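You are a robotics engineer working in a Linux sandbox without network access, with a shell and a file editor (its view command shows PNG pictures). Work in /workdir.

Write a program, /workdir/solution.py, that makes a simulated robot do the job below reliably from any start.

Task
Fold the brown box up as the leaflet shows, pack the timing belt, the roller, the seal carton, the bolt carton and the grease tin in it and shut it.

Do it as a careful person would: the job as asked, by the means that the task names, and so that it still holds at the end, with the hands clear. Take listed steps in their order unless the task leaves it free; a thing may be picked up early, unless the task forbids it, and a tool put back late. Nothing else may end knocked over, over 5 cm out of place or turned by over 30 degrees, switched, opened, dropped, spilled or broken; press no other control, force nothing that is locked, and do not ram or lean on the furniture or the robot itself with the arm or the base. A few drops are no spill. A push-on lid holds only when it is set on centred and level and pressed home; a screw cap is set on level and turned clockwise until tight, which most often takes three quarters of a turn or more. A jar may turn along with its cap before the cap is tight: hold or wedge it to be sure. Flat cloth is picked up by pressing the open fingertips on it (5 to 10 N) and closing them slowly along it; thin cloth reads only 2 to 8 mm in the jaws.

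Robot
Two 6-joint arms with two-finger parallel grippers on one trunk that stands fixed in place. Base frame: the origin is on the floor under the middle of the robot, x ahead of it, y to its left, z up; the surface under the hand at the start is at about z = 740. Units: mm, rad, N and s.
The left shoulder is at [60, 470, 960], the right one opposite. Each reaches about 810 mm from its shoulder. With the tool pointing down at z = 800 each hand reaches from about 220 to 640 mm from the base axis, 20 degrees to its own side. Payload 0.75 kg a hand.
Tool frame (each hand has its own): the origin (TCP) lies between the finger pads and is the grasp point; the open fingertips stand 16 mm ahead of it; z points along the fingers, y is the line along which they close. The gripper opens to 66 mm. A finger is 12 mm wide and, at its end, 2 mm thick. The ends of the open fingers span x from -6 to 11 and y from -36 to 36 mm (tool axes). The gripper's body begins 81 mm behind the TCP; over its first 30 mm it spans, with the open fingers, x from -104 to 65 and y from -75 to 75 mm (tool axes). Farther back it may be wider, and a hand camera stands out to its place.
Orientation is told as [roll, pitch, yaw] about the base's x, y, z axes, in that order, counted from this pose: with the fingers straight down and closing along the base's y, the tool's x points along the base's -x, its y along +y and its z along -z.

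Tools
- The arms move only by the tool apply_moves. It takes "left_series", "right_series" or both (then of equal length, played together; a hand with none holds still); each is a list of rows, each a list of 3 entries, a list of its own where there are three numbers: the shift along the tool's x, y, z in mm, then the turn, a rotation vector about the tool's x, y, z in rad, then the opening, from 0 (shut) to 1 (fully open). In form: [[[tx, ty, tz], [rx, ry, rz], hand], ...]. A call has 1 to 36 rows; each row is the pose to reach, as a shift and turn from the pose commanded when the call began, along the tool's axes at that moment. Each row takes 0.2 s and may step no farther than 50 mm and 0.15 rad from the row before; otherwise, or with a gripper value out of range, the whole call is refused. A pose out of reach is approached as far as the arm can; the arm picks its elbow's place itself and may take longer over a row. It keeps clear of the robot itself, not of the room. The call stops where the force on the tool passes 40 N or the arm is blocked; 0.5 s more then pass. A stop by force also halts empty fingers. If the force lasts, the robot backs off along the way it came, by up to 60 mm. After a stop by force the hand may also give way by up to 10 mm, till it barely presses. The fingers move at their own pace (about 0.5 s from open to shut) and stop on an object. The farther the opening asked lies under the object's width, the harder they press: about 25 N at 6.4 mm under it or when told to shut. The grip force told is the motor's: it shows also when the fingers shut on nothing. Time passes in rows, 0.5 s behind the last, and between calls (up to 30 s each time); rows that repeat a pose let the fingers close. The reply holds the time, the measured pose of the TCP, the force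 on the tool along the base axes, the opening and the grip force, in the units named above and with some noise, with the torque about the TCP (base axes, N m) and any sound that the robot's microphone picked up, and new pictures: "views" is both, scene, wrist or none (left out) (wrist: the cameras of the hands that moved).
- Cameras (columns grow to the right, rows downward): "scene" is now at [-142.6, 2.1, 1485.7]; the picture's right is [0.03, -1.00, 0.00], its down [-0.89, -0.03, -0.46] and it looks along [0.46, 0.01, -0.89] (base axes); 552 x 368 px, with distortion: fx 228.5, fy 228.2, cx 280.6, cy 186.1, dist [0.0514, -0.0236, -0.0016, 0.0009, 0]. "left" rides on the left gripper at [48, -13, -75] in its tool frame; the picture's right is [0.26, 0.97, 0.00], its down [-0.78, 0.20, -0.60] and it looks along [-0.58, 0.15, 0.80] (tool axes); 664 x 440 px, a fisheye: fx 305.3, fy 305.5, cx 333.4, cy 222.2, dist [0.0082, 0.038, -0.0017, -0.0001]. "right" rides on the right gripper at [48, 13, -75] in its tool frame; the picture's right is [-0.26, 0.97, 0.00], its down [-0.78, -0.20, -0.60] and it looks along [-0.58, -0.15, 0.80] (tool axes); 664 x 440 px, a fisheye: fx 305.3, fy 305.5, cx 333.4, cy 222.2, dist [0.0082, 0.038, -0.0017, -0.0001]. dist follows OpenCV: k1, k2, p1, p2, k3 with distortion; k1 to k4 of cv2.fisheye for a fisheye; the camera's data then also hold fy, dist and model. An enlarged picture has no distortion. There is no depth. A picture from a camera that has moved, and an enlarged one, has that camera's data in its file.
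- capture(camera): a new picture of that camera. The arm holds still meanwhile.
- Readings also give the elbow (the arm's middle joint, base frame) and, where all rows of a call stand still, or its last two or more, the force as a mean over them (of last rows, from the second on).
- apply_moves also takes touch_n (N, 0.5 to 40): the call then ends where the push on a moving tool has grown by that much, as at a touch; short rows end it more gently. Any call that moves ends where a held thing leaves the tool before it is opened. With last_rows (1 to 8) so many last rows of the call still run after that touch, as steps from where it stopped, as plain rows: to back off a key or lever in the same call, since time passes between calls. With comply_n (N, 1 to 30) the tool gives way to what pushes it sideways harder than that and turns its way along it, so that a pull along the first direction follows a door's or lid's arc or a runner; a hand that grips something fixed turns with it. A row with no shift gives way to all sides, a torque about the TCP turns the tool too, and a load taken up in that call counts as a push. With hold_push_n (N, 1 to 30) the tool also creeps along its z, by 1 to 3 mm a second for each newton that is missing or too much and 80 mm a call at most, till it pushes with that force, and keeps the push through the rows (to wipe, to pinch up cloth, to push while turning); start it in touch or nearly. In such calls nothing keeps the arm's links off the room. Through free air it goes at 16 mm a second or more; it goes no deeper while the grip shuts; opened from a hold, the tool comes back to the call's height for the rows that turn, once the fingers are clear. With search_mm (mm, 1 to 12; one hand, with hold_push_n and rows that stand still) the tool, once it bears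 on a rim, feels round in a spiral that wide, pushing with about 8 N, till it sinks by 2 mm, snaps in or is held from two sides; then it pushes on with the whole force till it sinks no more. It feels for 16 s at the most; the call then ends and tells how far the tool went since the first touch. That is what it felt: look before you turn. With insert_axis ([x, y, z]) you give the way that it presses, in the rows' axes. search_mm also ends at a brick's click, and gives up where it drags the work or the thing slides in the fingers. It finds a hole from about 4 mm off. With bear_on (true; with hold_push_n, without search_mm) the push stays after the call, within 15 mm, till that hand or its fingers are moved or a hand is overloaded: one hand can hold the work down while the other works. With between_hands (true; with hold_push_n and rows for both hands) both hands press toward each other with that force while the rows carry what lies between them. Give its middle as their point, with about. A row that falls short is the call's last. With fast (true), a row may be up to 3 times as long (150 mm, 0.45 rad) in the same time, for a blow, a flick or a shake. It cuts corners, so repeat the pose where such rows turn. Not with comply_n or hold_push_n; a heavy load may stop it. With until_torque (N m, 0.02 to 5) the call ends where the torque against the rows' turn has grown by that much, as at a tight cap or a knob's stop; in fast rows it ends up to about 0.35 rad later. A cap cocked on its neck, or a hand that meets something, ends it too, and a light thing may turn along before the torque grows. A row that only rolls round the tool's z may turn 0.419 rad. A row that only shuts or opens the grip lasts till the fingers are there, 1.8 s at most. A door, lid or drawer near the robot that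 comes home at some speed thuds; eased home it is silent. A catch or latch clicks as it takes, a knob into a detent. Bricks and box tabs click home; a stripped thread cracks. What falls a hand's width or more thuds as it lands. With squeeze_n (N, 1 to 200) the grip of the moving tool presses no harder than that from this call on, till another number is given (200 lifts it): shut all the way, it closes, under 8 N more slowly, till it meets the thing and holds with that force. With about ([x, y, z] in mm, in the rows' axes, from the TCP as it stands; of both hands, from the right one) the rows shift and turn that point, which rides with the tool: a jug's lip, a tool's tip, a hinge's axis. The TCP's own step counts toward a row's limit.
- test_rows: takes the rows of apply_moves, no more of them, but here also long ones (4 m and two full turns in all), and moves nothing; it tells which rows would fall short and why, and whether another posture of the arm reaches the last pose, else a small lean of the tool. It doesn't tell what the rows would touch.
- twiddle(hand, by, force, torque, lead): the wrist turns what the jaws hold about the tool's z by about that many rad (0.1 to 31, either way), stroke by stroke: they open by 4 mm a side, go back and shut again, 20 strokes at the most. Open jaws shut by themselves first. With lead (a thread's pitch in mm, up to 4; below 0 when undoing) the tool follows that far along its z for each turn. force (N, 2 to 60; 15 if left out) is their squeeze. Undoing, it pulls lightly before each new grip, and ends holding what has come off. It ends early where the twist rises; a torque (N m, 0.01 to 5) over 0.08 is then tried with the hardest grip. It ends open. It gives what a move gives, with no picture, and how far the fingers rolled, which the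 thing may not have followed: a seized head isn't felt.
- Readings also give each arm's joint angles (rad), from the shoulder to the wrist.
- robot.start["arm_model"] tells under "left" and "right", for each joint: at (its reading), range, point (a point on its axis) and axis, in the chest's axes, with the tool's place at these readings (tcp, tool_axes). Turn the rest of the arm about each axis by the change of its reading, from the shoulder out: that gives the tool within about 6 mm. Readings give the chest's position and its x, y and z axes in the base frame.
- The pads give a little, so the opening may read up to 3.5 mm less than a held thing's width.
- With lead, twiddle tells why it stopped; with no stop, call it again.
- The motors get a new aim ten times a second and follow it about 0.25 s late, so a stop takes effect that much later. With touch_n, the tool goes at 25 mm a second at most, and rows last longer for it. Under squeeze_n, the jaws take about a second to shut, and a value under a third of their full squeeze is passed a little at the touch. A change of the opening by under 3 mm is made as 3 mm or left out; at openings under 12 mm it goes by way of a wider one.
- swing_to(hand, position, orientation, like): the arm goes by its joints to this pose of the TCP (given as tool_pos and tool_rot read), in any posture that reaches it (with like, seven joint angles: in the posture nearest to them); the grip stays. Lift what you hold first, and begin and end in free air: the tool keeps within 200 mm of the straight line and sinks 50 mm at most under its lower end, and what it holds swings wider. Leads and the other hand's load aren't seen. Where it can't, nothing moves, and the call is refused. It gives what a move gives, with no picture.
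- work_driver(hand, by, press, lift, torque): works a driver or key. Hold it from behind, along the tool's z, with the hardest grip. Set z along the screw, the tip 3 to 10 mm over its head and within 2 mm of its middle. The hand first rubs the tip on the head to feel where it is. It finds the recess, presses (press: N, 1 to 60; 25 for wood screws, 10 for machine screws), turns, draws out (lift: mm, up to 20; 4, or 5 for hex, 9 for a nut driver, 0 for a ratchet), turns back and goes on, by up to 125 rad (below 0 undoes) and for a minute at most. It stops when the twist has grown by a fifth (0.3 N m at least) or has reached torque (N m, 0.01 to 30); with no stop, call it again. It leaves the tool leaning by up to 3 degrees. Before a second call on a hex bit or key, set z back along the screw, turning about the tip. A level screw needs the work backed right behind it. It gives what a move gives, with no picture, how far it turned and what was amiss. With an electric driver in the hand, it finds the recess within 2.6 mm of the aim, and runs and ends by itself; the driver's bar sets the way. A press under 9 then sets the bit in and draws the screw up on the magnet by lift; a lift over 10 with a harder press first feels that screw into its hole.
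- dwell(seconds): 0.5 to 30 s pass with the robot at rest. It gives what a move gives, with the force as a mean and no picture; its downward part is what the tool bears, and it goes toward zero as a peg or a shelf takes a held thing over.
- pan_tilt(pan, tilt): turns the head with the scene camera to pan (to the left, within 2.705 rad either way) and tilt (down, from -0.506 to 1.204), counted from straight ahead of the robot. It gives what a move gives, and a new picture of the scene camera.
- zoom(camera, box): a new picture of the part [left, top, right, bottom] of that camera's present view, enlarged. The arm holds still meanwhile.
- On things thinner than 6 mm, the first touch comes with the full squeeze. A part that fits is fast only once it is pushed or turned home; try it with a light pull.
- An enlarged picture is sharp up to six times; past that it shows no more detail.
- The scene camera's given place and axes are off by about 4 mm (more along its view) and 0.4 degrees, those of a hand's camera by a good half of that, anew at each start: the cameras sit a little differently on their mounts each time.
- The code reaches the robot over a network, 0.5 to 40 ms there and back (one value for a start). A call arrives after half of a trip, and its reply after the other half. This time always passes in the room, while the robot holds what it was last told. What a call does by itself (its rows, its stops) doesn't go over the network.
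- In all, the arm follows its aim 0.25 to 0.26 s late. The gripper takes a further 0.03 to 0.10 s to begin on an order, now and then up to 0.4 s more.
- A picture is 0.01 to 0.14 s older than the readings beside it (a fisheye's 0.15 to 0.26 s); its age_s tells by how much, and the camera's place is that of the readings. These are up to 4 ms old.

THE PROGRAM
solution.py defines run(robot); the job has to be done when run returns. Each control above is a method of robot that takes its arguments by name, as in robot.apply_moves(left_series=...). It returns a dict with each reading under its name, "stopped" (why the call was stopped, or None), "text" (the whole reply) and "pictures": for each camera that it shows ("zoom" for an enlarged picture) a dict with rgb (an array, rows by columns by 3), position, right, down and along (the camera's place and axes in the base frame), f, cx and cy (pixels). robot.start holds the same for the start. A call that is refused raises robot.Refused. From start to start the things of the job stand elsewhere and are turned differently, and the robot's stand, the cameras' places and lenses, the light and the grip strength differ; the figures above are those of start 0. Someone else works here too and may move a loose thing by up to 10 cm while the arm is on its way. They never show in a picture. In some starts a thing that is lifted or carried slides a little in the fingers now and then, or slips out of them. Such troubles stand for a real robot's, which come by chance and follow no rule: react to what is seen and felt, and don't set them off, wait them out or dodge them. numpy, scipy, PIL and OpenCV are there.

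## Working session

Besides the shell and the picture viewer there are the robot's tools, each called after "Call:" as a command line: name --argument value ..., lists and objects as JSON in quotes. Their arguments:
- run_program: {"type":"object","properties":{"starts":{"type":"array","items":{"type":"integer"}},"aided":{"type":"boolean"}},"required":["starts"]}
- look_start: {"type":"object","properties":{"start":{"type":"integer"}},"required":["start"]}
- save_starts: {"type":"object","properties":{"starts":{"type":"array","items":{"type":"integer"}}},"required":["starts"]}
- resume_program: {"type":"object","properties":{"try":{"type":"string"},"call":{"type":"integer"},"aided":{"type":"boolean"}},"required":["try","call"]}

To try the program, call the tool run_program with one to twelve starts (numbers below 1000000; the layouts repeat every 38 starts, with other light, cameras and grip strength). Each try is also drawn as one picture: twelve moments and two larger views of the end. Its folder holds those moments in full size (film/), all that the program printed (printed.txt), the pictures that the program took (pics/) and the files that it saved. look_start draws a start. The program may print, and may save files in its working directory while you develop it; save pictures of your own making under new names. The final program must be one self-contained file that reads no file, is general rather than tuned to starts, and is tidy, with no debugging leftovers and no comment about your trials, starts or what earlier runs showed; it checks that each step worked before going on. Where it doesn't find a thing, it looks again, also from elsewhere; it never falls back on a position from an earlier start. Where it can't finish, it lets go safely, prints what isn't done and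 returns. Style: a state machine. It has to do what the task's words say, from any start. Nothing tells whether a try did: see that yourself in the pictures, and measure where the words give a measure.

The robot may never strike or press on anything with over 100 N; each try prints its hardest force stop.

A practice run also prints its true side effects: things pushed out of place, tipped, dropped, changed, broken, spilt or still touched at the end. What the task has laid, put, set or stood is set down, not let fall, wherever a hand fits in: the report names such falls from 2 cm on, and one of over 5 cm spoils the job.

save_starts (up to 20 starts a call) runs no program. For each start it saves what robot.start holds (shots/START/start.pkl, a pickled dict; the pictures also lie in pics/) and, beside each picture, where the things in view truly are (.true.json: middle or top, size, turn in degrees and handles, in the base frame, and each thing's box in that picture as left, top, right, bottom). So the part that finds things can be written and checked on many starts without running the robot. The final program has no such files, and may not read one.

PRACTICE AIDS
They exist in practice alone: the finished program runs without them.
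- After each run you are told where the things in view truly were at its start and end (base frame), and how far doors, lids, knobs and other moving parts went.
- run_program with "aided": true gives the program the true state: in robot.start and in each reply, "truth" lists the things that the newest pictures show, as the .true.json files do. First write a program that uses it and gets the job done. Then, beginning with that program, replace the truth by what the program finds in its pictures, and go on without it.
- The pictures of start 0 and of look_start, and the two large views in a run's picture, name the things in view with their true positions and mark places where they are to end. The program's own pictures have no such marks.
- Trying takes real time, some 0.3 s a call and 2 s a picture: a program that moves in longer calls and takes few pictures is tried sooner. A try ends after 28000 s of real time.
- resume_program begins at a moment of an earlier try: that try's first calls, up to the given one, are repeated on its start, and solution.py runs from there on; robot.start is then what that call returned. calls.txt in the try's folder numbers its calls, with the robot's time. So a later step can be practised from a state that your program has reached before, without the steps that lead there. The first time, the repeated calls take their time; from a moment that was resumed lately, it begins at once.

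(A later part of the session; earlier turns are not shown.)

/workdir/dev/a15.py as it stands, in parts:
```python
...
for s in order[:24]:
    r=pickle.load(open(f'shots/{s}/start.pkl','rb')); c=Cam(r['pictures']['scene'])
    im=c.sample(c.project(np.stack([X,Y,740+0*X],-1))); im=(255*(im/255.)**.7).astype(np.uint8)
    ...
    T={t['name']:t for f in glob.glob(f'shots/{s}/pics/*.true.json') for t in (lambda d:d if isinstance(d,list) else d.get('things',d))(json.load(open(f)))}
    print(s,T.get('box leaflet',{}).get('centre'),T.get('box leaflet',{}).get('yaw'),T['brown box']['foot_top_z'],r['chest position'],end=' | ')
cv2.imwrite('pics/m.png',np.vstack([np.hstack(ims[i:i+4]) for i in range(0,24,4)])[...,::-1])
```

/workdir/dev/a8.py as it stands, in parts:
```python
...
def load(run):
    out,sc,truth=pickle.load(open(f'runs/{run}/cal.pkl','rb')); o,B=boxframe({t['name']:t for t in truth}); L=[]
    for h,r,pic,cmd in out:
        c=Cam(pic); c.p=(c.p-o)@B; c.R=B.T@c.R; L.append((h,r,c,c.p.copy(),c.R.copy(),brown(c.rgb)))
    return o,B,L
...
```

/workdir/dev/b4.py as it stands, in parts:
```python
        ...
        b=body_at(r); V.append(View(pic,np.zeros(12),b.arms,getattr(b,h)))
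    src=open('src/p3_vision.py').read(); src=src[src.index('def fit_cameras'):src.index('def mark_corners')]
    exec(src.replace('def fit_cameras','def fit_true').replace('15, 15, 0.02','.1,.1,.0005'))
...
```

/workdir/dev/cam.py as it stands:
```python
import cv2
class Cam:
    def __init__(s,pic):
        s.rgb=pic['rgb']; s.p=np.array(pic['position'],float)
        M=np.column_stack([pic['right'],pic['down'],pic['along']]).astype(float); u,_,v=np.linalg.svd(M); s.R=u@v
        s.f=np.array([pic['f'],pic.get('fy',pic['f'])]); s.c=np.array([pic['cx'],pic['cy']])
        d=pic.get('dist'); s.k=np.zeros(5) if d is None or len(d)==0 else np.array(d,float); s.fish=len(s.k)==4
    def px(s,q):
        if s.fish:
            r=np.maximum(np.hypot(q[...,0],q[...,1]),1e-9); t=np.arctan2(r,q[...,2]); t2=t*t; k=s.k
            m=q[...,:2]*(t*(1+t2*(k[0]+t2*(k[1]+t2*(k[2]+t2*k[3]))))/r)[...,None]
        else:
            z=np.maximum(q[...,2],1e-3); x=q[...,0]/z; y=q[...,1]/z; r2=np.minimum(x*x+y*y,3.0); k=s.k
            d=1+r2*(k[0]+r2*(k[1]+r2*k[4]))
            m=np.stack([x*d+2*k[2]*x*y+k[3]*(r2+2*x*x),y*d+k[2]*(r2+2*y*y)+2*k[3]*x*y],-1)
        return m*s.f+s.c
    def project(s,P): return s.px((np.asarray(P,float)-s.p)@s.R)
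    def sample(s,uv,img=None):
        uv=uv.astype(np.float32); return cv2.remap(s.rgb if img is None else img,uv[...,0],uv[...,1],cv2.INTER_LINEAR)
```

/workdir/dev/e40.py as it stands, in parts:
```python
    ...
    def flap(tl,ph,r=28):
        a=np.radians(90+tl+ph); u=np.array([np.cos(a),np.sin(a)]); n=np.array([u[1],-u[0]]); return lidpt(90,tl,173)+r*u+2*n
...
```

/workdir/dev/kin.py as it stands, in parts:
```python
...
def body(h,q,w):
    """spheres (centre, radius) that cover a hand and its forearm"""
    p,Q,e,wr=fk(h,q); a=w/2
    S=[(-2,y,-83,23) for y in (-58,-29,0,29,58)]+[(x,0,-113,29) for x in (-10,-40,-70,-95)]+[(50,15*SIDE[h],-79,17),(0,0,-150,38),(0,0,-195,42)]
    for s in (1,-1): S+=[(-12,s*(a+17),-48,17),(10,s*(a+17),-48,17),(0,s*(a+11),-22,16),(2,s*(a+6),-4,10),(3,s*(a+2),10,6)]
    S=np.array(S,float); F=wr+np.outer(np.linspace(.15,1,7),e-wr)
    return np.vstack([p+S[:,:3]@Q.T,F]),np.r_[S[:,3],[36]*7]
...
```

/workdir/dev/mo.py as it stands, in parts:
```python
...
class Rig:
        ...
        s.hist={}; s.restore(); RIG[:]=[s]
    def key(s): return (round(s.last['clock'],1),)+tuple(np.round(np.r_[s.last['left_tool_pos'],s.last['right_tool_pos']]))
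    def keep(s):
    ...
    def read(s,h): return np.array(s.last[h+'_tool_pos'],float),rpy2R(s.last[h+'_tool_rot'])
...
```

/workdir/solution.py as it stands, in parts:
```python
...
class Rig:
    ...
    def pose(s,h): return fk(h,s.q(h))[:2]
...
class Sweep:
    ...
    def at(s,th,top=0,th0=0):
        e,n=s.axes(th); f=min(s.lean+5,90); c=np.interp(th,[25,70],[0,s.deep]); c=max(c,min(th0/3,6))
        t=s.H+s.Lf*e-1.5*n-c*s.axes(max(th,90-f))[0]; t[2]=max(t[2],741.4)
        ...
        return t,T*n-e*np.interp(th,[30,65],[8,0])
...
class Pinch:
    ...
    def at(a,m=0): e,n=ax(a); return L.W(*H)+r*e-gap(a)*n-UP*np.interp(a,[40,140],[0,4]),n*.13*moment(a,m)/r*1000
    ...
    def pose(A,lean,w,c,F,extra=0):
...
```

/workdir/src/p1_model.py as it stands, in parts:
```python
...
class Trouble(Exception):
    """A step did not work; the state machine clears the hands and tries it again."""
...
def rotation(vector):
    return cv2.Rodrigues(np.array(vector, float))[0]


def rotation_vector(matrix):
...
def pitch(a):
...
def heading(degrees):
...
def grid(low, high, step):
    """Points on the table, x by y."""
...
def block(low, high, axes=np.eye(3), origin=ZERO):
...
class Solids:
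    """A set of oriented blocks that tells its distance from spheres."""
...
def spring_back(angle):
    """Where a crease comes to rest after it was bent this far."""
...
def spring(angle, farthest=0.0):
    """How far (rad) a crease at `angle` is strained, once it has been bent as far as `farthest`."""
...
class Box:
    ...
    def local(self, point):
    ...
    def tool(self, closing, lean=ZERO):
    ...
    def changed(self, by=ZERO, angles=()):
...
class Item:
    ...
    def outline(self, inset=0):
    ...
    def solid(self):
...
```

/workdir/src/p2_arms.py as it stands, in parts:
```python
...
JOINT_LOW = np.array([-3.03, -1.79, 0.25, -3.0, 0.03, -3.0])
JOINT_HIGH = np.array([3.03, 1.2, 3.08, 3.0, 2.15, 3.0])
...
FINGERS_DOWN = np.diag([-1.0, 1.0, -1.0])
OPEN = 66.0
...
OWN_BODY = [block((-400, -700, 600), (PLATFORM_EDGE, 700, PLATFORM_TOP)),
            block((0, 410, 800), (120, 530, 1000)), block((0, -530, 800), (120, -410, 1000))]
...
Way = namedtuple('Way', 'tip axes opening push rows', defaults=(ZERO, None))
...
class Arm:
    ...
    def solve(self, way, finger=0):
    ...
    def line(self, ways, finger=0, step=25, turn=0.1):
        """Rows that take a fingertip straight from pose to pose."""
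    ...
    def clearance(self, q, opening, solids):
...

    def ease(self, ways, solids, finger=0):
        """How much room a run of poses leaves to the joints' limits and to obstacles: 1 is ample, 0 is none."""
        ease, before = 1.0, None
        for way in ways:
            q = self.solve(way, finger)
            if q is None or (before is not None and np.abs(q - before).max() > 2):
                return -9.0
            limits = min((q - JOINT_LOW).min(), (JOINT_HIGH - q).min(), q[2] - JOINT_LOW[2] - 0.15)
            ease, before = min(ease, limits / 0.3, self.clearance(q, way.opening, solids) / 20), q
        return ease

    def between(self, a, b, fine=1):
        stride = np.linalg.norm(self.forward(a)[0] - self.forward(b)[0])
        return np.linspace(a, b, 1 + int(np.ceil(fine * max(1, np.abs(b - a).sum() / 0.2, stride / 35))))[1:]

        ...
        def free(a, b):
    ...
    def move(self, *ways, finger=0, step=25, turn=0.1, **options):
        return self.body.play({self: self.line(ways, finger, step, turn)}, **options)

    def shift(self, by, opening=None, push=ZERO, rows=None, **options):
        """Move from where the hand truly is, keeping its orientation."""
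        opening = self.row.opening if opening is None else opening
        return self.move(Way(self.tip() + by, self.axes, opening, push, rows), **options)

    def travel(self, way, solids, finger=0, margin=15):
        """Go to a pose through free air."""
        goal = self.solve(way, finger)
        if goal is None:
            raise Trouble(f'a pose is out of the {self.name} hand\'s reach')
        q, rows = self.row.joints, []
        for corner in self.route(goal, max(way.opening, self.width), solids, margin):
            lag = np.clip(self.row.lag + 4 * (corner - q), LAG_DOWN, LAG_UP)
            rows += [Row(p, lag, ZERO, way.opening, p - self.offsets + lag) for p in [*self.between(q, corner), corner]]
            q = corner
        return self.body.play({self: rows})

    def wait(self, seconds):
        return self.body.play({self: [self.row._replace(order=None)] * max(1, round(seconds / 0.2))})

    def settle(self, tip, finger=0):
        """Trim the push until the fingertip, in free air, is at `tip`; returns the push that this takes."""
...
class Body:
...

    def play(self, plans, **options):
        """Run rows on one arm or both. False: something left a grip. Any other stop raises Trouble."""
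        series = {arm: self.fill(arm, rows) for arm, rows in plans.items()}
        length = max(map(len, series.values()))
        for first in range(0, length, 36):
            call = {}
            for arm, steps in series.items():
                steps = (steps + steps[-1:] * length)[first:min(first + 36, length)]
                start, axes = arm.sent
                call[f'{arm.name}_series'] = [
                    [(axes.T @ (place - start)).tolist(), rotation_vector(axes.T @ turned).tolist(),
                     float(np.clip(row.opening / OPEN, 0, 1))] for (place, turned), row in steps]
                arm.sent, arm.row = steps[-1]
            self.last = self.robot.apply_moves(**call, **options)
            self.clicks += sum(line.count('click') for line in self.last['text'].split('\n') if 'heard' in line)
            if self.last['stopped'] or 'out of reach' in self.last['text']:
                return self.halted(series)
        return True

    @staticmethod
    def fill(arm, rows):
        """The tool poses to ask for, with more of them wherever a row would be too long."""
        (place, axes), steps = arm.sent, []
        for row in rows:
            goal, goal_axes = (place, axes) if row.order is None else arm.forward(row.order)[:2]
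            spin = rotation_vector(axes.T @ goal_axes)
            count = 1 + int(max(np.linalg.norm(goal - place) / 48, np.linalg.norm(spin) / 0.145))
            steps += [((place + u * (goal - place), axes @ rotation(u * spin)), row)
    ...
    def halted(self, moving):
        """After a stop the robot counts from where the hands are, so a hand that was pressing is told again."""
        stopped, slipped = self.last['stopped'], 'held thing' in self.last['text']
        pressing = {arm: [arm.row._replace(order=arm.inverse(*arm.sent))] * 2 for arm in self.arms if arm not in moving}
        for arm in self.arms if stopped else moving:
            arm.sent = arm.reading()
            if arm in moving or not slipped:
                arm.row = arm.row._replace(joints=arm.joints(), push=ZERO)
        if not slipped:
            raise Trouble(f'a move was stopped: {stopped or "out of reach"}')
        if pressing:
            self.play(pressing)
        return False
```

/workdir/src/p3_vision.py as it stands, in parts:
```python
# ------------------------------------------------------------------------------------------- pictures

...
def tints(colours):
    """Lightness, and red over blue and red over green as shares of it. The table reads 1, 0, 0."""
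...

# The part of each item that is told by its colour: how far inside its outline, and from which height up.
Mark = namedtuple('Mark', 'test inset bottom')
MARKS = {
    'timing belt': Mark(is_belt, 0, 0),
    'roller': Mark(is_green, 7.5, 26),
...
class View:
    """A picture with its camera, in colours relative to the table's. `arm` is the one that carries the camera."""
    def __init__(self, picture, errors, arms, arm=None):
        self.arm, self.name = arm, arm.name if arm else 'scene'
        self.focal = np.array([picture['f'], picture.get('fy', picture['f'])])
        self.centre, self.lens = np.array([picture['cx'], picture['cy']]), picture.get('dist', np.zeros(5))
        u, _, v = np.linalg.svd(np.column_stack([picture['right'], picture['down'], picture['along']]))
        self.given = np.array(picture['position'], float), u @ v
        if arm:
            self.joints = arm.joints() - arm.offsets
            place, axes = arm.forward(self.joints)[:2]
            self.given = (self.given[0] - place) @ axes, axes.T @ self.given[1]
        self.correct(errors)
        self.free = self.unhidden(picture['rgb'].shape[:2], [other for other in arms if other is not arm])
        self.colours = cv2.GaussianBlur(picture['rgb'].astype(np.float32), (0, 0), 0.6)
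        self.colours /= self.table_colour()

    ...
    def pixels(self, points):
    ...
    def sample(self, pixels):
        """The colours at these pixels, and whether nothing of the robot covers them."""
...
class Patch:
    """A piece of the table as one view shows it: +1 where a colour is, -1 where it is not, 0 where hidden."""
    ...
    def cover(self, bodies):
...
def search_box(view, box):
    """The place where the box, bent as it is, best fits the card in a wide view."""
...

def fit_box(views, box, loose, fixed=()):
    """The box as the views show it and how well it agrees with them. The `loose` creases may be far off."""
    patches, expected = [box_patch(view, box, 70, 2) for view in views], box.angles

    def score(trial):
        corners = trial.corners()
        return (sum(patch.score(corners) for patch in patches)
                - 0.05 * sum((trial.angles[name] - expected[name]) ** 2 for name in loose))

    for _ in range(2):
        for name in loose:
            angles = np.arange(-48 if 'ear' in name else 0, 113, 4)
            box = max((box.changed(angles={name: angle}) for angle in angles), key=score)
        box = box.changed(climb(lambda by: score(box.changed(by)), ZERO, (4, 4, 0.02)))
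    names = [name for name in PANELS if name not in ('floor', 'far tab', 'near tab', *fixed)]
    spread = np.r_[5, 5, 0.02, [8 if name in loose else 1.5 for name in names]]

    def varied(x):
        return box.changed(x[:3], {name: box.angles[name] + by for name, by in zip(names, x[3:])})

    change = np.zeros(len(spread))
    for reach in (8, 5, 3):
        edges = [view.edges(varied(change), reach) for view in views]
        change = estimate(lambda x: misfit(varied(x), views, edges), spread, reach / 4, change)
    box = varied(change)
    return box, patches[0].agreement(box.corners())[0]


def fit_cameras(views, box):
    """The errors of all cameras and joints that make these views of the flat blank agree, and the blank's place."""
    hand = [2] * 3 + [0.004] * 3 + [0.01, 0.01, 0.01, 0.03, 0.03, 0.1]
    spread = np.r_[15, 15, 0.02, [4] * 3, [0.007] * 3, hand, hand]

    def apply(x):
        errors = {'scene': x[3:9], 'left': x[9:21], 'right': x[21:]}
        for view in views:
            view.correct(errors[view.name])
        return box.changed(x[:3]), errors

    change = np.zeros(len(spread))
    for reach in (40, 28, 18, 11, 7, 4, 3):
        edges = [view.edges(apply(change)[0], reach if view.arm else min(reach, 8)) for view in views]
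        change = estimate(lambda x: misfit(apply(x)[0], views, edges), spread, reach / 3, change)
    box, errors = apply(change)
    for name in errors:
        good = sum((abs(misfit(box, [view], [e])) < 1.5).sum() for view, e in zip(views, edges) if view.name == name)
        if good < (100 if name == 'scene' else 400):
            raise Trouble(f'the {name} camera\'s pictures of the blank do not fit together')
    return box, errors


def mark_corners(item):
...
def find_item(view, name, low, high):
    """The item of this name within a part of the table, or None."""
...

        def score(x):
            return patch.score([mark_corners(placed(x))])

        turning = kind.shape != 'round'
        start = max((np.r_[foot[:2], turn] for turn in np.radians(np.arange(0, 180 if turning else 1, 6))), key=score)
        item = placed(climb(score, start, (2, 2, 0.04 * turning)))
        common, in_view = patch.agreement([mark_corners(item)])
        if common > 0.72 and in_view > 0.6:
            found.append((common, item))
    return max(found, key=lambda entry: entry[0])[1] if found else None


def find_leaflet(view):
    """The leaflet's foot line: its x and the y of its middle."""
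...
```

```bash
cd /workdir; python3 - <<'E'
import pickle,numpy as np
R=[pickle.load(open(f'shots/{s}/start.pkl','rb')) for s in range(26)]
for k in ('left_tool_pos','right_tool_pos','left_tool_rot','right_tool_rot','chest position','head pan, tilt'):
    a=np.array([r[k] for r in R]); print(k,a.min(0),a.max(0))
print(np.array([r['pictures']['scene']['position'] for r in R]).min(0),np.array([r['pictures']['scene']['position'] for r in R]).max(0))
s=open('src/p2_arms.py').read()
a=s.index("    def ease("); b=s.index("    def between(")
s=s[:a]+'''    def ease(self, ways, solids, finger=0, room=20):
        """How far a run of poses keeps from the joints' limits and from obstacles: 1 is ample, 0 is not at all."""
        limits, gap, before = 1.0, 1.0, None
        for way in ways:
            q = self.solve(way, finger)
            if q is None or (before is not None and np.abs(q - before).max() > 2):
                return -9.0
            limits = min(limits, min(*(q - JOINT_LOW), *(JOINT_HIGH - q), q[2] - JOINT_LOW[2] - 0.15) / 0.3)
            gap, before = min(gap, self.clearance(q, way.opening, solids) / room), q
        return 0.9 * min(limits, gap) + 0.1 * max(limits, gap)

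'''+s[b:]
s=s.replace('''    def wait(self, seconds):
        return self.body.play({self: [self.row._replace(order=None)] * max(1, round(seconds / 0.2))})
''','''    def wait(self, seconds, **options):
        return self.body.play({self: [self.row._replace(order=None)] * max(1, round(seconds / 0.2))}, **options)
''')
a=s.index("    def play("); b=s.index("    @staticmethod")
s=s[:a]+'''    def play(self, plans, **options):
        """Run rows on one arm or both. False: something left a grip. Any other stop raises Trouble."""
        series = {arm: self.fill(arm, rows) for arm, rows in plans.items()}
        length = max(map(len, series.values()))
        for first in range(0, length, 36):
            part = {arm: (steps + steps[-1:] * length)[first:min(first + 36, length)] for arm, steps in series.items()}
            for arm, steps in part.items():
                start, axes = arm.sent
                options[f'{arm.name}_series'] = [
                    [(axes.T @ (place - start)).tolist(), rotation_vector(axes.T @ turned).tolist(),
                     float(np.clip(row.opening / OPEN, 0, 1))] for (place, turned), row in steps]
            self.last = self.robot.apply_moves(**options)
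            for arm, steps in part.items():
                arm.sent, arm.row = steps[-1]
            self.clicks += sum(line.count('click') for line in self.last['text'].split('\\n') if 'heard' in line)
            if self.last['stopped'] or 'out of reach' in self.last['text']:
                return self.halted(series)
        return True

'''+s[b:]
open('src/p2_arms.py','w').write(s)

s=open('src/p3_vision.py').read()
s=s.replace('''# The part of each item that is told by its colour: how far inside its outline, and from which height up.
Mark = namedtuple('Mark', 'test inset bottom')''','''# The part of each item that is told by its colour: how far inside its outline, and from which height up.
Mark = namedtuple('Mark', 'test inset bottom label', defaults=(None,))''')
s=s.replace("Mark(is_belt, 0, 0)","Mark(is_belt, 0, 0, is_paper)")
s=s.replace('''        if common > 0.72 and in_view > 0.6:
''','''        top = grid(item.foot - 15, item.foot + 15, 2) + kind.size[2] * UP
        labelled = not mark.label or mark.label(*tints(view.sample(view.pixels(top))[0])).mean() > 0.3
        if common > 0.72 and in_view > 0.6 and labelled and np.all((item.foot[:2] > low) & (item.foot[:2] < high)):
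''')
s=s.replace("hand = [2] * 3","hand = [3] * 3")
s=s.replace('''def fit_box(views, box, loose, fixed=()):
    """The box as the views show it and how well it agrees with them. The `loose` creases may be far off."""''','''def fit_box(views, box, loose=(), bent=()):
    """The box as the views show it, and how well. The `bent` creases may be a little off, the `loose` ones far."""''')
s=s.replace("names = [name for name in PANELS if name not in ('floor', 'far tab', 'near tab', *fixed)]","names = [name for name in PANELS if name in loose or name in bent]")
open('src/p3_vision.py','w').write(s)
E
grep -h -i -B1 -A1 click runs/05*/printed.txt | head; grep -h NOTE runs/0[3-6]*/printed.txt | cut -c1-260 | sed 's/[0-9.]\+/N/g' | sort | uniq -c | sort -rn | head -20
```

```text
left_tool_pos [320.3  18.9 956. ] [ 472.9  666.3 1050.8]
right_tool_pos [ 275.3 -331.1  966.4] [ 434.8  -45.4 1072.9]
left_tool_rot [-0.014  0.007 -0.005] [0.014 0.025 0.002]
right_tool_rot [-0.017  0.005  0.002] [-0.005  0.013  0.007]
chest position [-2.000e-01 -2.000e-01  9.598e+02] [2.000e-01 2.000e-01 9.601e+02]
head pan, tilt [-0.384  0.719] [0.169 1.1  ]
[-143.8  -25.7 1485. ] [-121.9   13.2 1513.7]
8 tip [  0.4 -87.2  52.9] F [-0.   0.2 12.9] [89.6, 78.2, 100.8]
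   NOTE heard: click, click
13 tip [  0.3 -87.1  52.7] F [ 1.8  0.8 17.6] [89.5, 80.5, 98.6]
     10    NOTE stopped in row N (right hand): the force on the tool passed its limit at N N (the readings are from after the stop); the commanded pose is now the measured one
      5    NOTE stopped in row N (left hand): the force on the tool passed its limit at N N (the readings are from after the stop); the commanded pose is now the measured one
      2    NOTE stopped in row N (right hand): the force on the tool passed its limit at N N (the readings are from after the stop) (hand on the other arm); the commanded pose is now the measured one
      1    NOTE stopped in row N (right hand): the held thing left the tool; the commanded pose is now the measured one
      1    NOTE stopped in row N (left hand): the held thing left the tool; the commanded pose is now the measured one
      1    NOTE stopped in row N (left hand): the arm was blocked (hand on the other arm); the commanded pose is now the measured one
      1    NOTE right hand out of reach, approached as far as the arm can: row N (row N: the arm would meet the robot's body; short by N mm and N rad)
      1    NOTE left hand out of reach, approached as far as the arm can: row N (row N: the arm can't take that pose from this posture; short by N mm and N rad)
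      1    NOTE left hand out of reach, approached as far as the arm can: row N (row N: joint N at its end (N is at the shoulder); short by N mm and N rad)
      1    NOTE heard: click, click
```

```bash
cd /workdir; python3 - <<'E'
s=open('src/p2_arms.py').read()
s=s.replace('''        return self.body.play({self: self.line(ways, finger, step, turn)}, **options)
''','''        if not self.body.play({self: self.line(ways, finger, step, turn)}, **options):
            self.body.play({self: self.line(ways[-1:], finger, step, turn)}, **options)
''')
s=s.replace("        return self.move(Way(self.tip() + by","        self.move(Way(self.tip() + by")
s=s.replace("        return self.body.play({self: rows})","        self.body.play({self: rows})")
s=s.replace("        return self.body.play({self: [self.row","        self.body.play({self: [self.row")
s=s.replace('''"""Run rows on one arm or both. False: something left a grip. Any other stop raises Trouble."""''','''"""Run rows on one arm or both. False: card slid out of the fingers. Any other stop raises Trouble."""''')
s=s.replace('''        if pressing:
            self.play(pressing)
''','''        if pressing:
            self.play(pressing)
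        if any(len(arm.load) for arm in moving):
            raise Trouble('a part slipped out of the fingers')
''')
open('src/p2_arms.py','w').write(s)
E
cat > src/p4_bench.py <<'E'
# ------------------------------------------------------------------------------------------- the bench

WORK_LOW, WORK_HIGH = np.array([215, -640]), np.array([840, 640])
TABLE_TOP = block((0, -1500, 600), (1500, 1500, TABLE))


class Bench:
    """What is known about the table and the things on it, and the ways of looking at them."""

    def __init__(self, body):
        self.body = body
        self.errors = {'scene': np.zeros(6), 'left': np.zeros(12), 'right': np.zeros(12)}
        self.overview = self.box = self.leaflet = self.floor_plan = None
        self.furniture = [*OWN_BODY, block((520, -1500, 600), (1500, 1500, 1100))]
        self.items, self.bent = {}, set()

    def solids(self, box=False, without=None):
        """The furniture and the items, and on request the table and the box."""
        solids = self.furniture + [item.solid() for item in self.items.values() if item.name != without]
        return Solids(solids + ([TABLE_TOP, *self.box.solids()] if box else []))

    # ---- pictures

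    def zoom(self, points):
        """An enlarged view of these points from the head."""
        pixels, size = self.overview.pixels(np.array(points, float)), self.overview.free.shape[::-1]
        frame = np.r_[np.maximum(pixels.min(0) - 4, 0), np.minimum(pixels.max(0) + 4, size)]
        picture = self.body.robot.zoom(camera='scene', box=frame.astype(int).tolist())['pictures']['zoom']
        return View(picture, self.errors['scene'], self.body.arms)

    def zoom_table(self, low, high):
        return self.zoom(list(product((low[0], high[0]), (low[1], high[1]), (TABLE, TABLE + 30))))

    def zoom_box(self):
        corners = np.vstack(self.box.corners())
        return self.zoom([*corners, *(self.box.at(x, y, 0) for x in (-200, 200) for y in (-260, 430))])

    def wrist(self, arm):
        arm.wait(0.4, views='wrist')
        return View(self.body.last['pictures'][arm.name], self.errors[arm.name], self.body.arms, arm)

    # ---- the room

    def survey(self):
        """Find the leaflet, the blank, the items and the free parts of the table."""
        picture = self.body.robot.pan_tilt(pan=0.0, tilt=0.95)['pictures']['scene']
        self.overview = View(picture, self.errors['scene'], self.body.arms)
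        view = self.zoom_table((180, -450), (760, 450))
        self.box, agreement = fit_box([view], search_box(view, Box(400, -80, 0)))
        if agreement < 0.9:
            raise Trouble('the blank is not in view')
        self.leaflet = find_leaflet(view)
        self.find_items()
        self.map_table()

    def map_table(self):
        plan = Patch(self.overview, (200, -800), (900, 800), 4, is_table)
        things = plan.cover(self.box.corners() + [mark_corners(item, whole=True) for item in self.items.values()])
        plan.marked |= cv2.dilate(things, np.ones((7, 7))) > 0
        self.floor_plan, (foot, middle) = plan, self.leaflet
        x, y = plan.ground[:, 0, 0], plan.ground[0, :, 1]
        bare = plan.marked[(x > max(foot - 330, 280)) & (x < foot + 120)].mean(0)
        right = y[(y < -400) & (bare < 0.5)].max(initial=-800)
        left = y[(y > middle + 350) & (bare < 0.85)].min(initial=800)
        self.furniture = [
            *OWN_BODY,
            block((0, -215, 0), (60, 215, 310), pitch(np.radians(26)), np.array([foot, middle, TABLE])),
            block((foot + 40, middle - 215, TABLE), (foot + 300, middle + 215, TABLE + 80)),
            block((foot + 260, -1500, 0), (1500, 1500, 2000)),
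            block((0, -1500, 0), (1500, min(right - 90, -620), 970)),
            block((250, left, 0), (1500, 1500, TABLE + 35)),
            block((foot - 120, left + 100, 0), (1500, 1500, TABLE + 320))]

    def spot(self, view, names=KINDS):
        """Note the items that a view shows; returns their names."""
        found = {name: find_item(view, name, WORK_LOW, WORK_HIGH) for name in names}
        for name, item in found.items():
            if item:
                self.items[name] = item
                item.foot[2] += CARD * self.in_box(item)
        return [name for name in found if found[name]]

    def find_items(self, names=KINDS):
        """Look over the table from the head, part by part, until these items are found; returns the missing ones."""
        missing = list(names)
        parts = [(WORK_LOW, (WORK_HIGH[0], -150)), ((WORK_LOW[0], 100), WORK_HIGH), ((200, -300), (700, 300))]
        if len(missing) == 1 and missing[0] in self.items:
            foot = self.items[missing[0]].foot[:2]
            parts.insert(0, (foot - 150, foot + 150))
        for low, high in parts:
            if missing:
                found = self.spot(self.zoom_table(low, high), missing)
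                missing = [name for name in missing if name not in found]
        return missing

    def in_box(self, item, margin=0):
        flat = np.array([self.box.local(np.r_[corner, TABLE])[:2] for corner in item.outline()])
        return bool(np.all((flat > np.add((-104, -90), margin)) & (flat < np.subtract((104, 94), margin))))

    # ---- the box

    def look(self, *loose, arm=None):
        """Measure the box's place and creases from the head, and from a hand too if one is given."""
        views = [self.zoom_box()] + ([self.wrist(arm)] if arm else [])
        box, agreement = fit_box(views, self.box, loose, self.bent)
        if agreement < 0.9:
            views[0] = self.zoom_table((180, -500), (760, 500))
            box, agreement = max((box, agreement), fit_box(views, search_box(views[0], self.box), loose, self.bent),
                                 fit_box(views, self.box, {*loose, *self.bent}), key=lambda fit: fit[1])
        if agreement < 0.8:
            raise Trouble('the box does not look as expected')
        self.box = box
        self.bent.update(loose)
        return views[0]

    def expect(self, **angles):
        self.box = self.box.changed(angles={name.replace('_', ' '): angle for name, angle in angles.items()})


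E
cat > src/p5_skills.py <<'E'
# ------------------------------------------------------------------------------------------- using the hands

class Hands:
    """Moves that every step needs."""

    def __init__(self, body, bench):
        self.body, self.bench = body, bench
        self.left, self.right = body.arms

    def easiest(self, arm, options, ways, finger=0, liking=lambda option: 0):
        """The option whose ways the arm takes with the most room to spare."""
        solids = self.bench.solids()
        ease, option = max(((arm.ease(ways(option), solids, finger * option if finger else 0) + liking(option), option)
                            for option in options), key=lambda entry: entry[0])
        if ease < -0.5:
            raise Trouble(f'the {arm.name} hand cannot get to its work')
        return option

    def approach(self, arm, way, finger=0, height=70):
        """Go to a pose from straight above."""
        above = Way(np.r_[way.tip[:2], max(way.tip[2], TABLE + height)], way.axes, way.opening)
        arm.travel(above, self.bench.solids(box=True), finger)
        if way.tip[2] < above.tip[2]:
            arm.move(way, finger=finger)

    def lift_off(self, arm, height=80, opening=None):
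        """Stop pushing, then rise."""
        tip, opening = arm.tip(), arm.row.opening if opening is None else opening
        arm.move(Way(tip, arm.axes, opening), Way(np.r_[tip[:2], max(tip[2], TABLE + height)], arm.axes, opening),
                 squeeze_n=200)

    def park(self, *arms):
        for arm in arms or self.body.arms:
            rest = Way(np.array([280, -arm.sign * 500, 1020]), FINGERS_DOWN, OPEN)
            if np.linalg.norm(arm.tip() - rest.tip) > 30:
                arm.travel(rest, self.bench.solids(box=self.bench.box is not None))

    def withdraw(self, arm):
        """Let go of whatever the hand touches and back it out of the work."""
        opening = min(OPEN, arm.width + 12) if arm.width > 1.5 else 0
        arm.load = arm.load[:0]
        tip, back = arm.tip(), -arm.axes[:, 2]
        out = Way(tip + back * max(20, (TABLE + 90 - tip[2]) / max(back[2], 0.5)), arm.axes, opening)
        if arm.solve(out) is not None and tip[2] < TABLE + 220:
            arm.move(Way(tip, arm.axes, opening, rows=3), out, squeeze_n=200)
        else:
            self.lift_off(arm, 90, opening)

    def hold(self, arm, y, closing, lean, opening, force):
        """Pin the blank to the table with both fingertips at Y = y, the wrist leaning along Y."""
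        box = self.bench.box
        way = Way(box.at(0, y, 4 + 5 * abs(np.sin(np.radians(lean)))), box.tool(closing, lean * EY), opening)
        self.approach(arm, way._replace(tip=way.tip + 10 * UP))
        arm.move(way._replace(push=-force * UP), step=5)
        if arm.tip()[2] > way.tip[2] + 8:
            raise Trouble(f'the {arm.name} hand came down on something')

    def peer(self, arm, x, y, *loose, height=90):
        """Measure the box with this hand's camera above a point of it. Notices if the box has moved away."""
        box = self.bench.box

        def ways(option):
            side, lean = option
            axes = box.tool(side * EX, (0, -side * lean, 0) + 0.03 * max(0, box.at(x, y, 0)[0] - 330) * -EX)
            return [Way(box.at(x, y, height), axes, OPEN)]

        def near(option):
            q = arm.solve(ways(option)[0])
            return 0 if q is None else -0.1 * np.abs(q - arm.row.joints).max() + 0.002 * option[1]

        arm.travel(ways(self.easiest(arm, product((1, -1), (15, 0, -15)), ways, liking=near))[0],
                   self.bench.solids(box=True))
        self.bench.look(*loose, arm=arm)
        if np.linalg.norm(self.bench.box.origin - box.origin) > 20:
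            raise Trouble('the box has been moved')
        return self.bench.box.angles

    def drag(self, goal):
        """Slide the blank over the table with the fingertips of both hands."""
        box, force, ends = self.bench.box, 20, {}
        for arm, y in (self.right, -25), (self.left, 235):
            def ways(option):
                x, closing, lean = option
                return [Way(pose.at(x, y, 4), pose.tool(closing * EY, -lean * EX), OPEN) for pose in (box, goal)]

            options = product((-40, 0, 40), (1, -1), (0, 15))
            ends[arm] = ways(self.easiest(arm, options, ways, liking=lambda o: -0.002 * (abs(o[0]) + o[2])))
            self.approach(arm, ends[arm][0]._replace(tip=ends[arm][0].tip + 10 * UP))
        self.body.play({arm: arm.line([start._replace(push=-force * UP)], step=5) for arm, (start, _) in ends.items()})
        if any(arm.tip()[2] > TABLE + 14 for arm in ends):
            raise Trouble('a hand came down on something')
        targets = {arm: arm.tip() + 1.1 * (end.tip - start.tip) for arm, (start, end) in ends.items()}
        for harder in (1, 1.15, 1.3):
            rest = {arm: (targets[arm] - arm.tip()) * (1, 1, 0) for arm in ends}
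            distance = max(map(np.linalg.norm, rest.values()))
            if distance < 3:
                break
            plans = {}
            for arm, (_, end) in ends.items():
                push = force * (0.5 * harder * rest[arm] / max(np.linalg.norm(rest[arm]), 4) - UP)
                plans[arm] = arm.line([Way(targets[arm] - rest[arm], arm.axes, OPEN, push, 2),
                                       Way(targets[arm], end.axes, OPEN, push, int(distance / 8) + 2)])
            self.body.play(plans)
        self.body.play({arm: arm.line([Way(arm.tip(), arm.axes, OPEN, -force * UP, 2), Way(arm.tip(), arm.axes, OPEN, rows=3),
                                       Way(arm.tip() + 70 * UP, arm.axes, OPEN)]) for arm in ends})
        self.bench.box = goal.changed(angles=box.angles)


# A flap that lies flat at first: a point on its crease, the way in from there, its length, the wrist's lean,
# the crease's stiffness in N m per rad, how far below the flap's edge the finger pushes, how far it is overfolded.
Flap = namedtuple('Flap', 'name hinge inward length lean stiffness depth overfold')


class Folding(Hands):
    """Ways of bending the card."""

    def finger_for(self, arm, flap, ways):
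        """Which finger (1 or -1) goes on the inner side; the camera is best on the hand's low side."""
        return self.easiest(arm, (1, -1), ways, liking=lambda inner: -0.01 * np.sign(ways(inner)[0].axes[2, 0]))

    def pinch(self, arm, flap, angle, inset=10, farthest=45):
        """Press one finger down inside the crease, close the other on the flap's edge and roll the edge up."""
        box = self.bench.box
        anchor, press = box.at(*(flap.hinge + inset * flap.inward)) + 4 * UP, -25 * UP

        def edge(bend):
            c, s = heading(bend)
            return np.array([inset + flap.length * c + 1.5 * s, flap.length * s - 1.5 * c - 1.5])

        def way(inner, tilt, width, under=0):
            axes = rotation(np.cross(UP, box.axes @ flap.inward) * np.radians(tilt)) @ box.tool(inner * flap.inward, flap.lean)
            return Way(anchor - inner * axes[:, 1] * under / 2, axes, width - under, press)

        def middle(way, inner):
            return way._replace(tip=way.tip - inner * way.axes[:, 1] * way.opening / 2)

        inner = self.finger_for(arm, flap, lambda side: [middle(way(side, tilt, 55), side) for tilt in (-2, 20, 45)])
        wide = way(inner, -1.8, min(OPEN, inset + flap.length + 8))
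        self.approach(arm, Way(anchor + 9 * UP, wide.axes, wide.opening), inner, height=60)
        arm.move(wide._replace(push=-3 * UP), wide, finger=inner, step=5)
        up_finger = edge(angle) @ heading(88.2)
        width = edge(angle) @ heading(-1.8) - 0.087 * up_finger
        arm.move(way(inner, -1.8, width), way(inner, -1.8, width - 3, 6), finger=inner, squeeze_n=11)
        up_finger, stroke = up_finger if angle > 5 else -1, []
        for bend in np.arange(angle + 5, 150, 5):
            out, up = edge(bend)
            lifted = np.degrees(np.arctan2(up, out) - np.arcsin(up_finger / np.hypot(out, up)))
            if lifted <= farthest:
                tilt, reached = lifted, bend
                stroke.append(way(inner, tilt, edge(bend) @ heading(tilt) - 0.087 * up_finger - 3, 6))
        arm.move(*stroke, finger=inner)
        arm.move(way(inner, tilt, OPEN), finger=inner, squeeze_n=200)
        back = way(inner, tilt / 2, OPEN)
        arm.move(back, back._replace(push=ZERO), Way(anchor + 50 * UP, back.axes, OPEN), finger=inner)
        return max(angle, spring_back(reached))

    def sweep(self, arm, flap, start, top):
        """Push a flap that already stands up a little round its crease with one finger, as far as `top`."""
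        box = self.bench.box
        hinge, inward = box.at(*flap.hinge[:2], CARD / 2), box.axes @ flap.inward
        bent, bias = start / 0.68 + 15, np.zeros(3)

        def directions(angle):
            c, s = heading(angle)
            return UP * s - inward * c, UP * c + inward * s

        def way(inner, angle):
            along, normal = directions(angle)
            depth = max(np.interp(angle, (25, 70), (0, flap.depth)), min(start / 3, 6))
            tip = hinge + flap.length * along - 1.5 * normal - depth * directions(max(angle, 85))[0]
            force = 1000 * flap.stiffness * spring(angle, bent) / (flap.length - depth * (angle > 85))
            force += np.interp(angle, (133, 145, 160), (0, 5, 8)) * ('side' in flap.name)
            return Way(tip + bias, box.tool(inner * flap.inward, flap.lean), OPEN,
                       force * normal - along * np.interp(angle, (30, 65), (8, 0)))

        inner = self.finger_for(arm, flap, lambda side: [
            way(side, angle)._replace(tip=way(side, angle).tip + 33 * inward) for angle in (start, 90, top)])
        first = way(inner, start)
        outside_flap = Way(first.tip - 9 * inward, first.axes, OPEN, rows=2)
        self.approach(arm, Way(outside_flap.tip + 8 * UP, first.axes, OPEN), -inner)
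        arm.move(outside_flap, first._replace(push=first.push / 2, rows=3), first._replace(rows=2), finger=-inner)
        angle = start
        for goal in (30, 60, 90, top - 30, top - 12, top - 4, top, top, top):
            if angle <= goal <= top:
                arm.move(*(way(inner, a) for a in np.linspace(angle, goal, int((goal - angle) / 6) + 2)[1:]), finger=-inner)
                angle = goal
                if angle >= 60:
                    error, (along, normal) = way(inner, angle).tip - bias - arm.tip(-inner), directions(angle)
                    bias += 0.9 * normal * (error @ normal) + 0.3 * along * (error @ along) * (angle >= 90)
        arm.wait(2)
        rest, bent = max(start, spring_back(top)), max(bent, top)
        for goal in np.linspace(top, rest, 3)[1:]:
            bias *= 0.3
            arm.move(*(way(inner, a) for a in np.linspace(angle, goal, 6)[1:]), finger=-inner)
            angle = goal
        clear = way(inner, rest).tip - 12 * inward
        arm.move(Way(clear, first.axes, OPEN), Way(clear + 50 * UP, first.axes, OPEN), finger=-inner)
        return rest

    def raise_flap(self, arm, flap, least, viewpoint, carried=()):
        """Bend a flap until it rests at `least` or more. `carried` are creases that may bend along with it."""
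        top = flap.overfold
        for _ in range(7):
            angle = self.peer(arm, *viewpoint, flap.name, *carried)[flap.name]
            if angle >= least:
                return
            if angle < 24:
                angle = self.pinch(arm, flap, angle * (angle > 4))
            else:
                angle, top = self.sweep(arm, flap, angle, top), min(top + 3, flap.overfold + 8)
            self.bench.expect(**{flap.name: angle})
        raise Trouble(f'the {flap.name} does not stay up')

    def turn_ear(self, arm, side, row, start, top):
        """Push an ear (at X = side, Y = row, each 1 or -1) in round its upright crease with one finger."""
        box, finger, bias, bent = self.bench.box, -side * row, np.zeros(3), start / 0.68 + 15
        root = box.at(side * 103, row * EAR_Y, 17)

        def directions(angle):
            c, s = heading(angle)
            return box.axes @ (-side * s, row * c, 0), box.axes @ (-side * c, -row * s, 0)

        def way(angle, lean):
            (along, normal), (c, s) = directions(angle), heading(angle)
            tip = root + 45 * along - (1.5 + 4.2 * abs(s) + 2 * max(0, -c)) * normal - np.interp(angle, (40, 140), (0, 4)) * UP
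            return Way(tip + bias, box.tool(-row * EX, row * lean * EY), OPEN, normal * 130 * spring(angle, bent) / 45)

        def between_fingers(lean):
            return [way(a, lean)._replace(tip=way(a, lean).tip - side * 33 * box.axes[:, 0]) for a in (start, 60, top)]

        lean = self.easiest(arm, (27, 35, 42, 48), between_fingers, liking=lambda lean: -0.015 * lean)
        beside = Way(way(start, lean).tip - 20 * directions(start)[1], way(start, lean).axes, OPEN)
        self.approach(arm, beside, finger)
        bias += beside.tip - arm.tip(finger)
        angle = start - 4
        arm.move(way(angle, lean), finger=finger)
        for goal in (0, 30, 70, top - 38, top - 18, top - 6, top):
            if goal > angle:
                arm.move(*(way(a, lean) for a in np.linspace(angle, goal, int((goal - angle) / 9) + 2)[1:]), finger=finger)
                angle, along, error = goal, directions(goal)[0], way(goal, lean).tip - bias - arm.tip(finger)
                bias += 0.8 * error - 0.5 * along * (error @ along)
        arm.wait(2)
        rest, bent = spring_back(top), top
        for goal in (top - 25, rest - 13):
            bias *= 0.3
            arm.move(*(way(a, lean) for a in np.linspace(angle, goal, 5)[1:]), finger=finger)
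            angle = goal
        arm.move(Way(way(angle, lean).tip - 65 * beside.axes[:, 2], beside.axes, OPEN), finger=finger)
        return rest

    def roll_front(self, arm):
        """Lift the inner wall's edge and roll the front wall up and over the ears; ends squeezing both walls."""
        box, bias = self.bench.box, np.zeros(3)
        bend = box.angles['wall top'] + box.angles['inner wall']

        def way(angles, lean, opening, depth, force, forward):
            turns = np.cumsum(angles)
            end = (-HALF_Y, 1.5) + (heading(turns).T * (-1, 1)).T @ (WALL, WALL_TOP, INNER_WALL)
            normal = heading(turns[2])[::-1]
            back = heading(max(turns[2], 113 - lean) if turns[2] < 100 else turns[2]) * (-1, 1)
            y, z = end - 1.5 * normal - depth * back - (np.interp(turns[2], (150, 200), (2, 0)), 0)
            return Way(box.at(0, y, max(z, 3)) + bias, box.tool(EY, -lean * EY), opening,
                       box.axes @ np.r_[0, force * normal + (forward, 0)])

        first = way((0, bend / 2, bend / 2), 46, 0, 9, 0, 2)
        self.approach(arm, Way(first.tip - 12 * box.axes[:, 1], first.axes, 0), 1, height=60)
        arm.move(first, way((10, bend / 2 + 3, bend / 2 + 3), 46, 0, 8, 1, 2), finger=1, step=8)
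        for *stage, trim in FRONT_ROLL:
            arm.move(way(*stage), finger=1, step=8, turn=0.06)
            bias += trim * (way(*stage).tip - bias - arm.tip(1))

    def press(self, arm, way, forces, height=80):
        """Come down on a point and push on it harder and harder, till both tabs have clicked."""
        self.approach(arm, way._replace(tip=way.tip + 10 * UP), height=height)
        sideways = arm.settle(way.tip + 10 * UP) * (1, 1, 0)
        for force in forces:
            if self.body.clicks < 2:
                arm.move(way._replace(push=sideways - force * UP, rows=3))
        arm.move(way._replace(rows=3), way._replace(tip=way.tip + 25 * UP))


# The front wall's, its top's and the inner wall's angles; the wrist's lean; the opening; how far behind the edge
# the finger pushes; the push on the card and the push toward the box; the share of the error that is taken up.
FRONT_ROLL = (
    ((24, 15, 22), 46, 0, 8, 2, 2, 0.7),
    ((45, 17, 24), 44, 20, 8, 3, 0, 0),
    ((60, 20, 25), 42, 50, 8, 3, 0, 0.7),
    ((70, 26, 27), 40, 66, 8, 3, 0, 0.7),
    ((75, 36, 33), 35, 66, 8, 3, 0, 0.7),
    ((78, 50, 44), 28, 66, 8, 4, 0, 0),
    ((80, 64, 54), 17, 58, 8, 5, 0, 0),
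    ((83, 75, 63), 10, 44, 9, 5, 0, 0),
    ((86, 84, 73), 5, 27, 10, 4, 2, 0),
    ((90, 90, 90), 0, 5, 12, 0, 3, 0),
    ((90, 90, 90), 0, 0, 12, 0, 0, 0),
)


E
cat runs/049_start3/printed.txt | head -40; tail -25 runs/049_start3/solution.py; cat runs/050_start3/printed.txt | head -30; tail -14 runs/050_start3/solution.py
```

```text
restored 1.0 /workdir/runs/048_start3/st.pkl
   NOTE left hand out of reach, approached as far as the arm can: row 4 (row 4: the arm can't take that pose from this posture; short by 19.0 mm and 0.0 rad)
Traceback (most recent call last):
  File "solution.py", line 309, in run
    b.go('left',(W(-50,60,110),fk('left',b.aim['left'])[1],0,Z3))
    ~~~~^^^^^^^^^^^^^^^^^^^^^^^^^^^^^^^^^^^^^^^^^^^^^^^^^^^^^^^^^
  File "solution.py", line 133, in go
    def go(s,h,*way,kw={},**k): return s.play(kw,**{h:s.plan(h,way,**k)})
                                       ~~~~~~^^^^^^^^^^^^^^^^^^^^^^^^^^^^
  File "solution.py", line 130, in play
    s.keep(); assert not STRICT or 'held thing' in s.last['text'],angs(s); return False
                     ^^^^^^^^^^^^^^^^^^^^^^^^^^^^^^^^^^^^^^^^^^^^
AssertionError: bw=0 fw=90 iw=106 lbe=84 llw=0 ls=88 l=-0 rbe=83 rs=90 wt=73 box [402, -132, 741] -1
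    go(((80,64,54),17,58,8,5,0))
    go(((83,75,63),10,44,9,5,0))
    go(((86,84,73),5,27,10,4,2))
    go(((90,90,90),0,5,12,0,3))
    go(((90,90,90),-3,0,12,0,6))
import cv2
exec(open('/workdir/dev/cam.py').read())
def zoomat(L,cam,P,half,name):
    r=L.b.r; pic=r.capture(camera=cam)['pictures'][cam]; c=Cam(pic); u,v=c.project(P); H,Wd=pic['rgb'].shape[:2]
    box=[int(max(0,u-half*1.5)),int(max(0,v-half)),int(min(Wd,u+half*1.5)),int(min(H,v+half))]; print(cam,u,v)
    z=r.zoom(camera=cam,box=box)['pictures']['zoom']['rgb']; cv2.imwrite(name+'.png',z[...,::-1]); cv2.imwrite(name+'_f.png',pic['rgb'][...,::-1])
def run(robot):
    L=Lab(robot); b=L.b; W=L.W; L.locate(); h='right'
    def sh(t):
        b.truth(); print(t,'tip',(b.tip(h)-L.o)@L.B,'F',np.array(b.last[h+'_ft_force'])@L.B,[SEEN.get('brown box '+n,{}).get('now') for n in ('front wall','wall top','inner wall')])
    b.go('left',(W(-50,60,110),fk('left',b.aim['left'])[1],0,Z3))
    Q=aimQ(L,(1,0,0),(0,0,0))
    if margin(h,[(W(0,-86,52),Q)])<.2: Q=Q@Rz(np.pi)
    t=W(0,-86,52)
    L.hop(h,t+UP*8,Q,66,z=80); b.settle(h,t+UP*8); sh('over')
    f=b.push[h]*[1,1,0]
    for F in (3,8,13,18,23,28,33):
        b.go(h,(t,Q,66,f-F*UP,3)); sh(F)
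    b.go(h,(t+UP*30,Q,66,Z3,3)); sh('off')
    print(' '*2000)
restored 1.0 /workdir/runs/048_start3/st.pkl
over tip [  0.  -86.8  58.1] F [1.8 1.  0.1] [89.7, 72.7, 106.1]
3 tip [  0.5 -87.1  53.4] F [-0.4 -0.4 10.3] [89.8, 74.2, 104.6]
8 tip [  0.4 -87.2  52.9] F [-0.   0.2 12.9] [89.6, 78.2, 100.8]
   NOTE heard: click, click
13 tip [  0.3 -87.1  52.7] F [ 1.8  0.8 17.6] [89.5, 80.5, 98.6]
18 tip [  0.4 -86.9  52.7] F [ 2.3  1.1 20.9] [89.8, 80.5, 98.6]
23 tip [  0.3 -86.9  52.6] F [ 2.3  1.1 24.3] [89.9, 81.1, 97.9]
28 tip [  0.3 -87.2  52.4] F [ 2.4  1.5 25.2] [89.6, 83.9, 95.2]
33 tip [  0.3 -87.2  51.6] F [ 3.7  1.3 28.9] [89.5, 88.3, 90.9]
off tip [ -1.4 -84.3  82.3] F [-0.2 -0.2 -2.5] [89.4, 88.7, 90.4]
                                                                                                                                                                                                                                                                                                                                                                                                                                                                                                                                                                                                                                                                                                                                                                                                                                                                                                                                                                                                                                                                                                                                                                                                                                                                                                                                                                                                                                                                                                                                                                                                                                                                                                                                              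                                                                                                                                                                                                                                                                                                                                  
def run(robot):
    L=Lab(robot); b=L.b; W=L.W; L.locate(); h='right'
    def sh(t):
        b.truth(); print(t,'tip',(b.tip(h)-L.o)@L.B,'F',np.array(b.last[h+'_ft_force'])@L.B,[SEEN.get('brown box '+n,{}).get('now') for n in ('front wall','wall top','inner wall')])
    L.park('left')
    Q=aimQ(L,(1,0,0),(0,0,0))
    if margin(h,[(W(0,-86,52),Q)])<.2: Q=Q@Rz(np.pi)
    t=W(0,-86,52)
    L.hop(h,t+UP*8,Q,66,z=80); b.settle(h,t+UP*8); sh('over')
    f=b.push[h]*[1,1,0]
    for F in (3,8,13,18,23,28,33):
        b.go(h,(t,Q,66,f-F*UP,3)); sh(F)
    b.go(h,(t+UP*30,Q,66,Z3,3)); sh('off')
    print(' '*2000)
```

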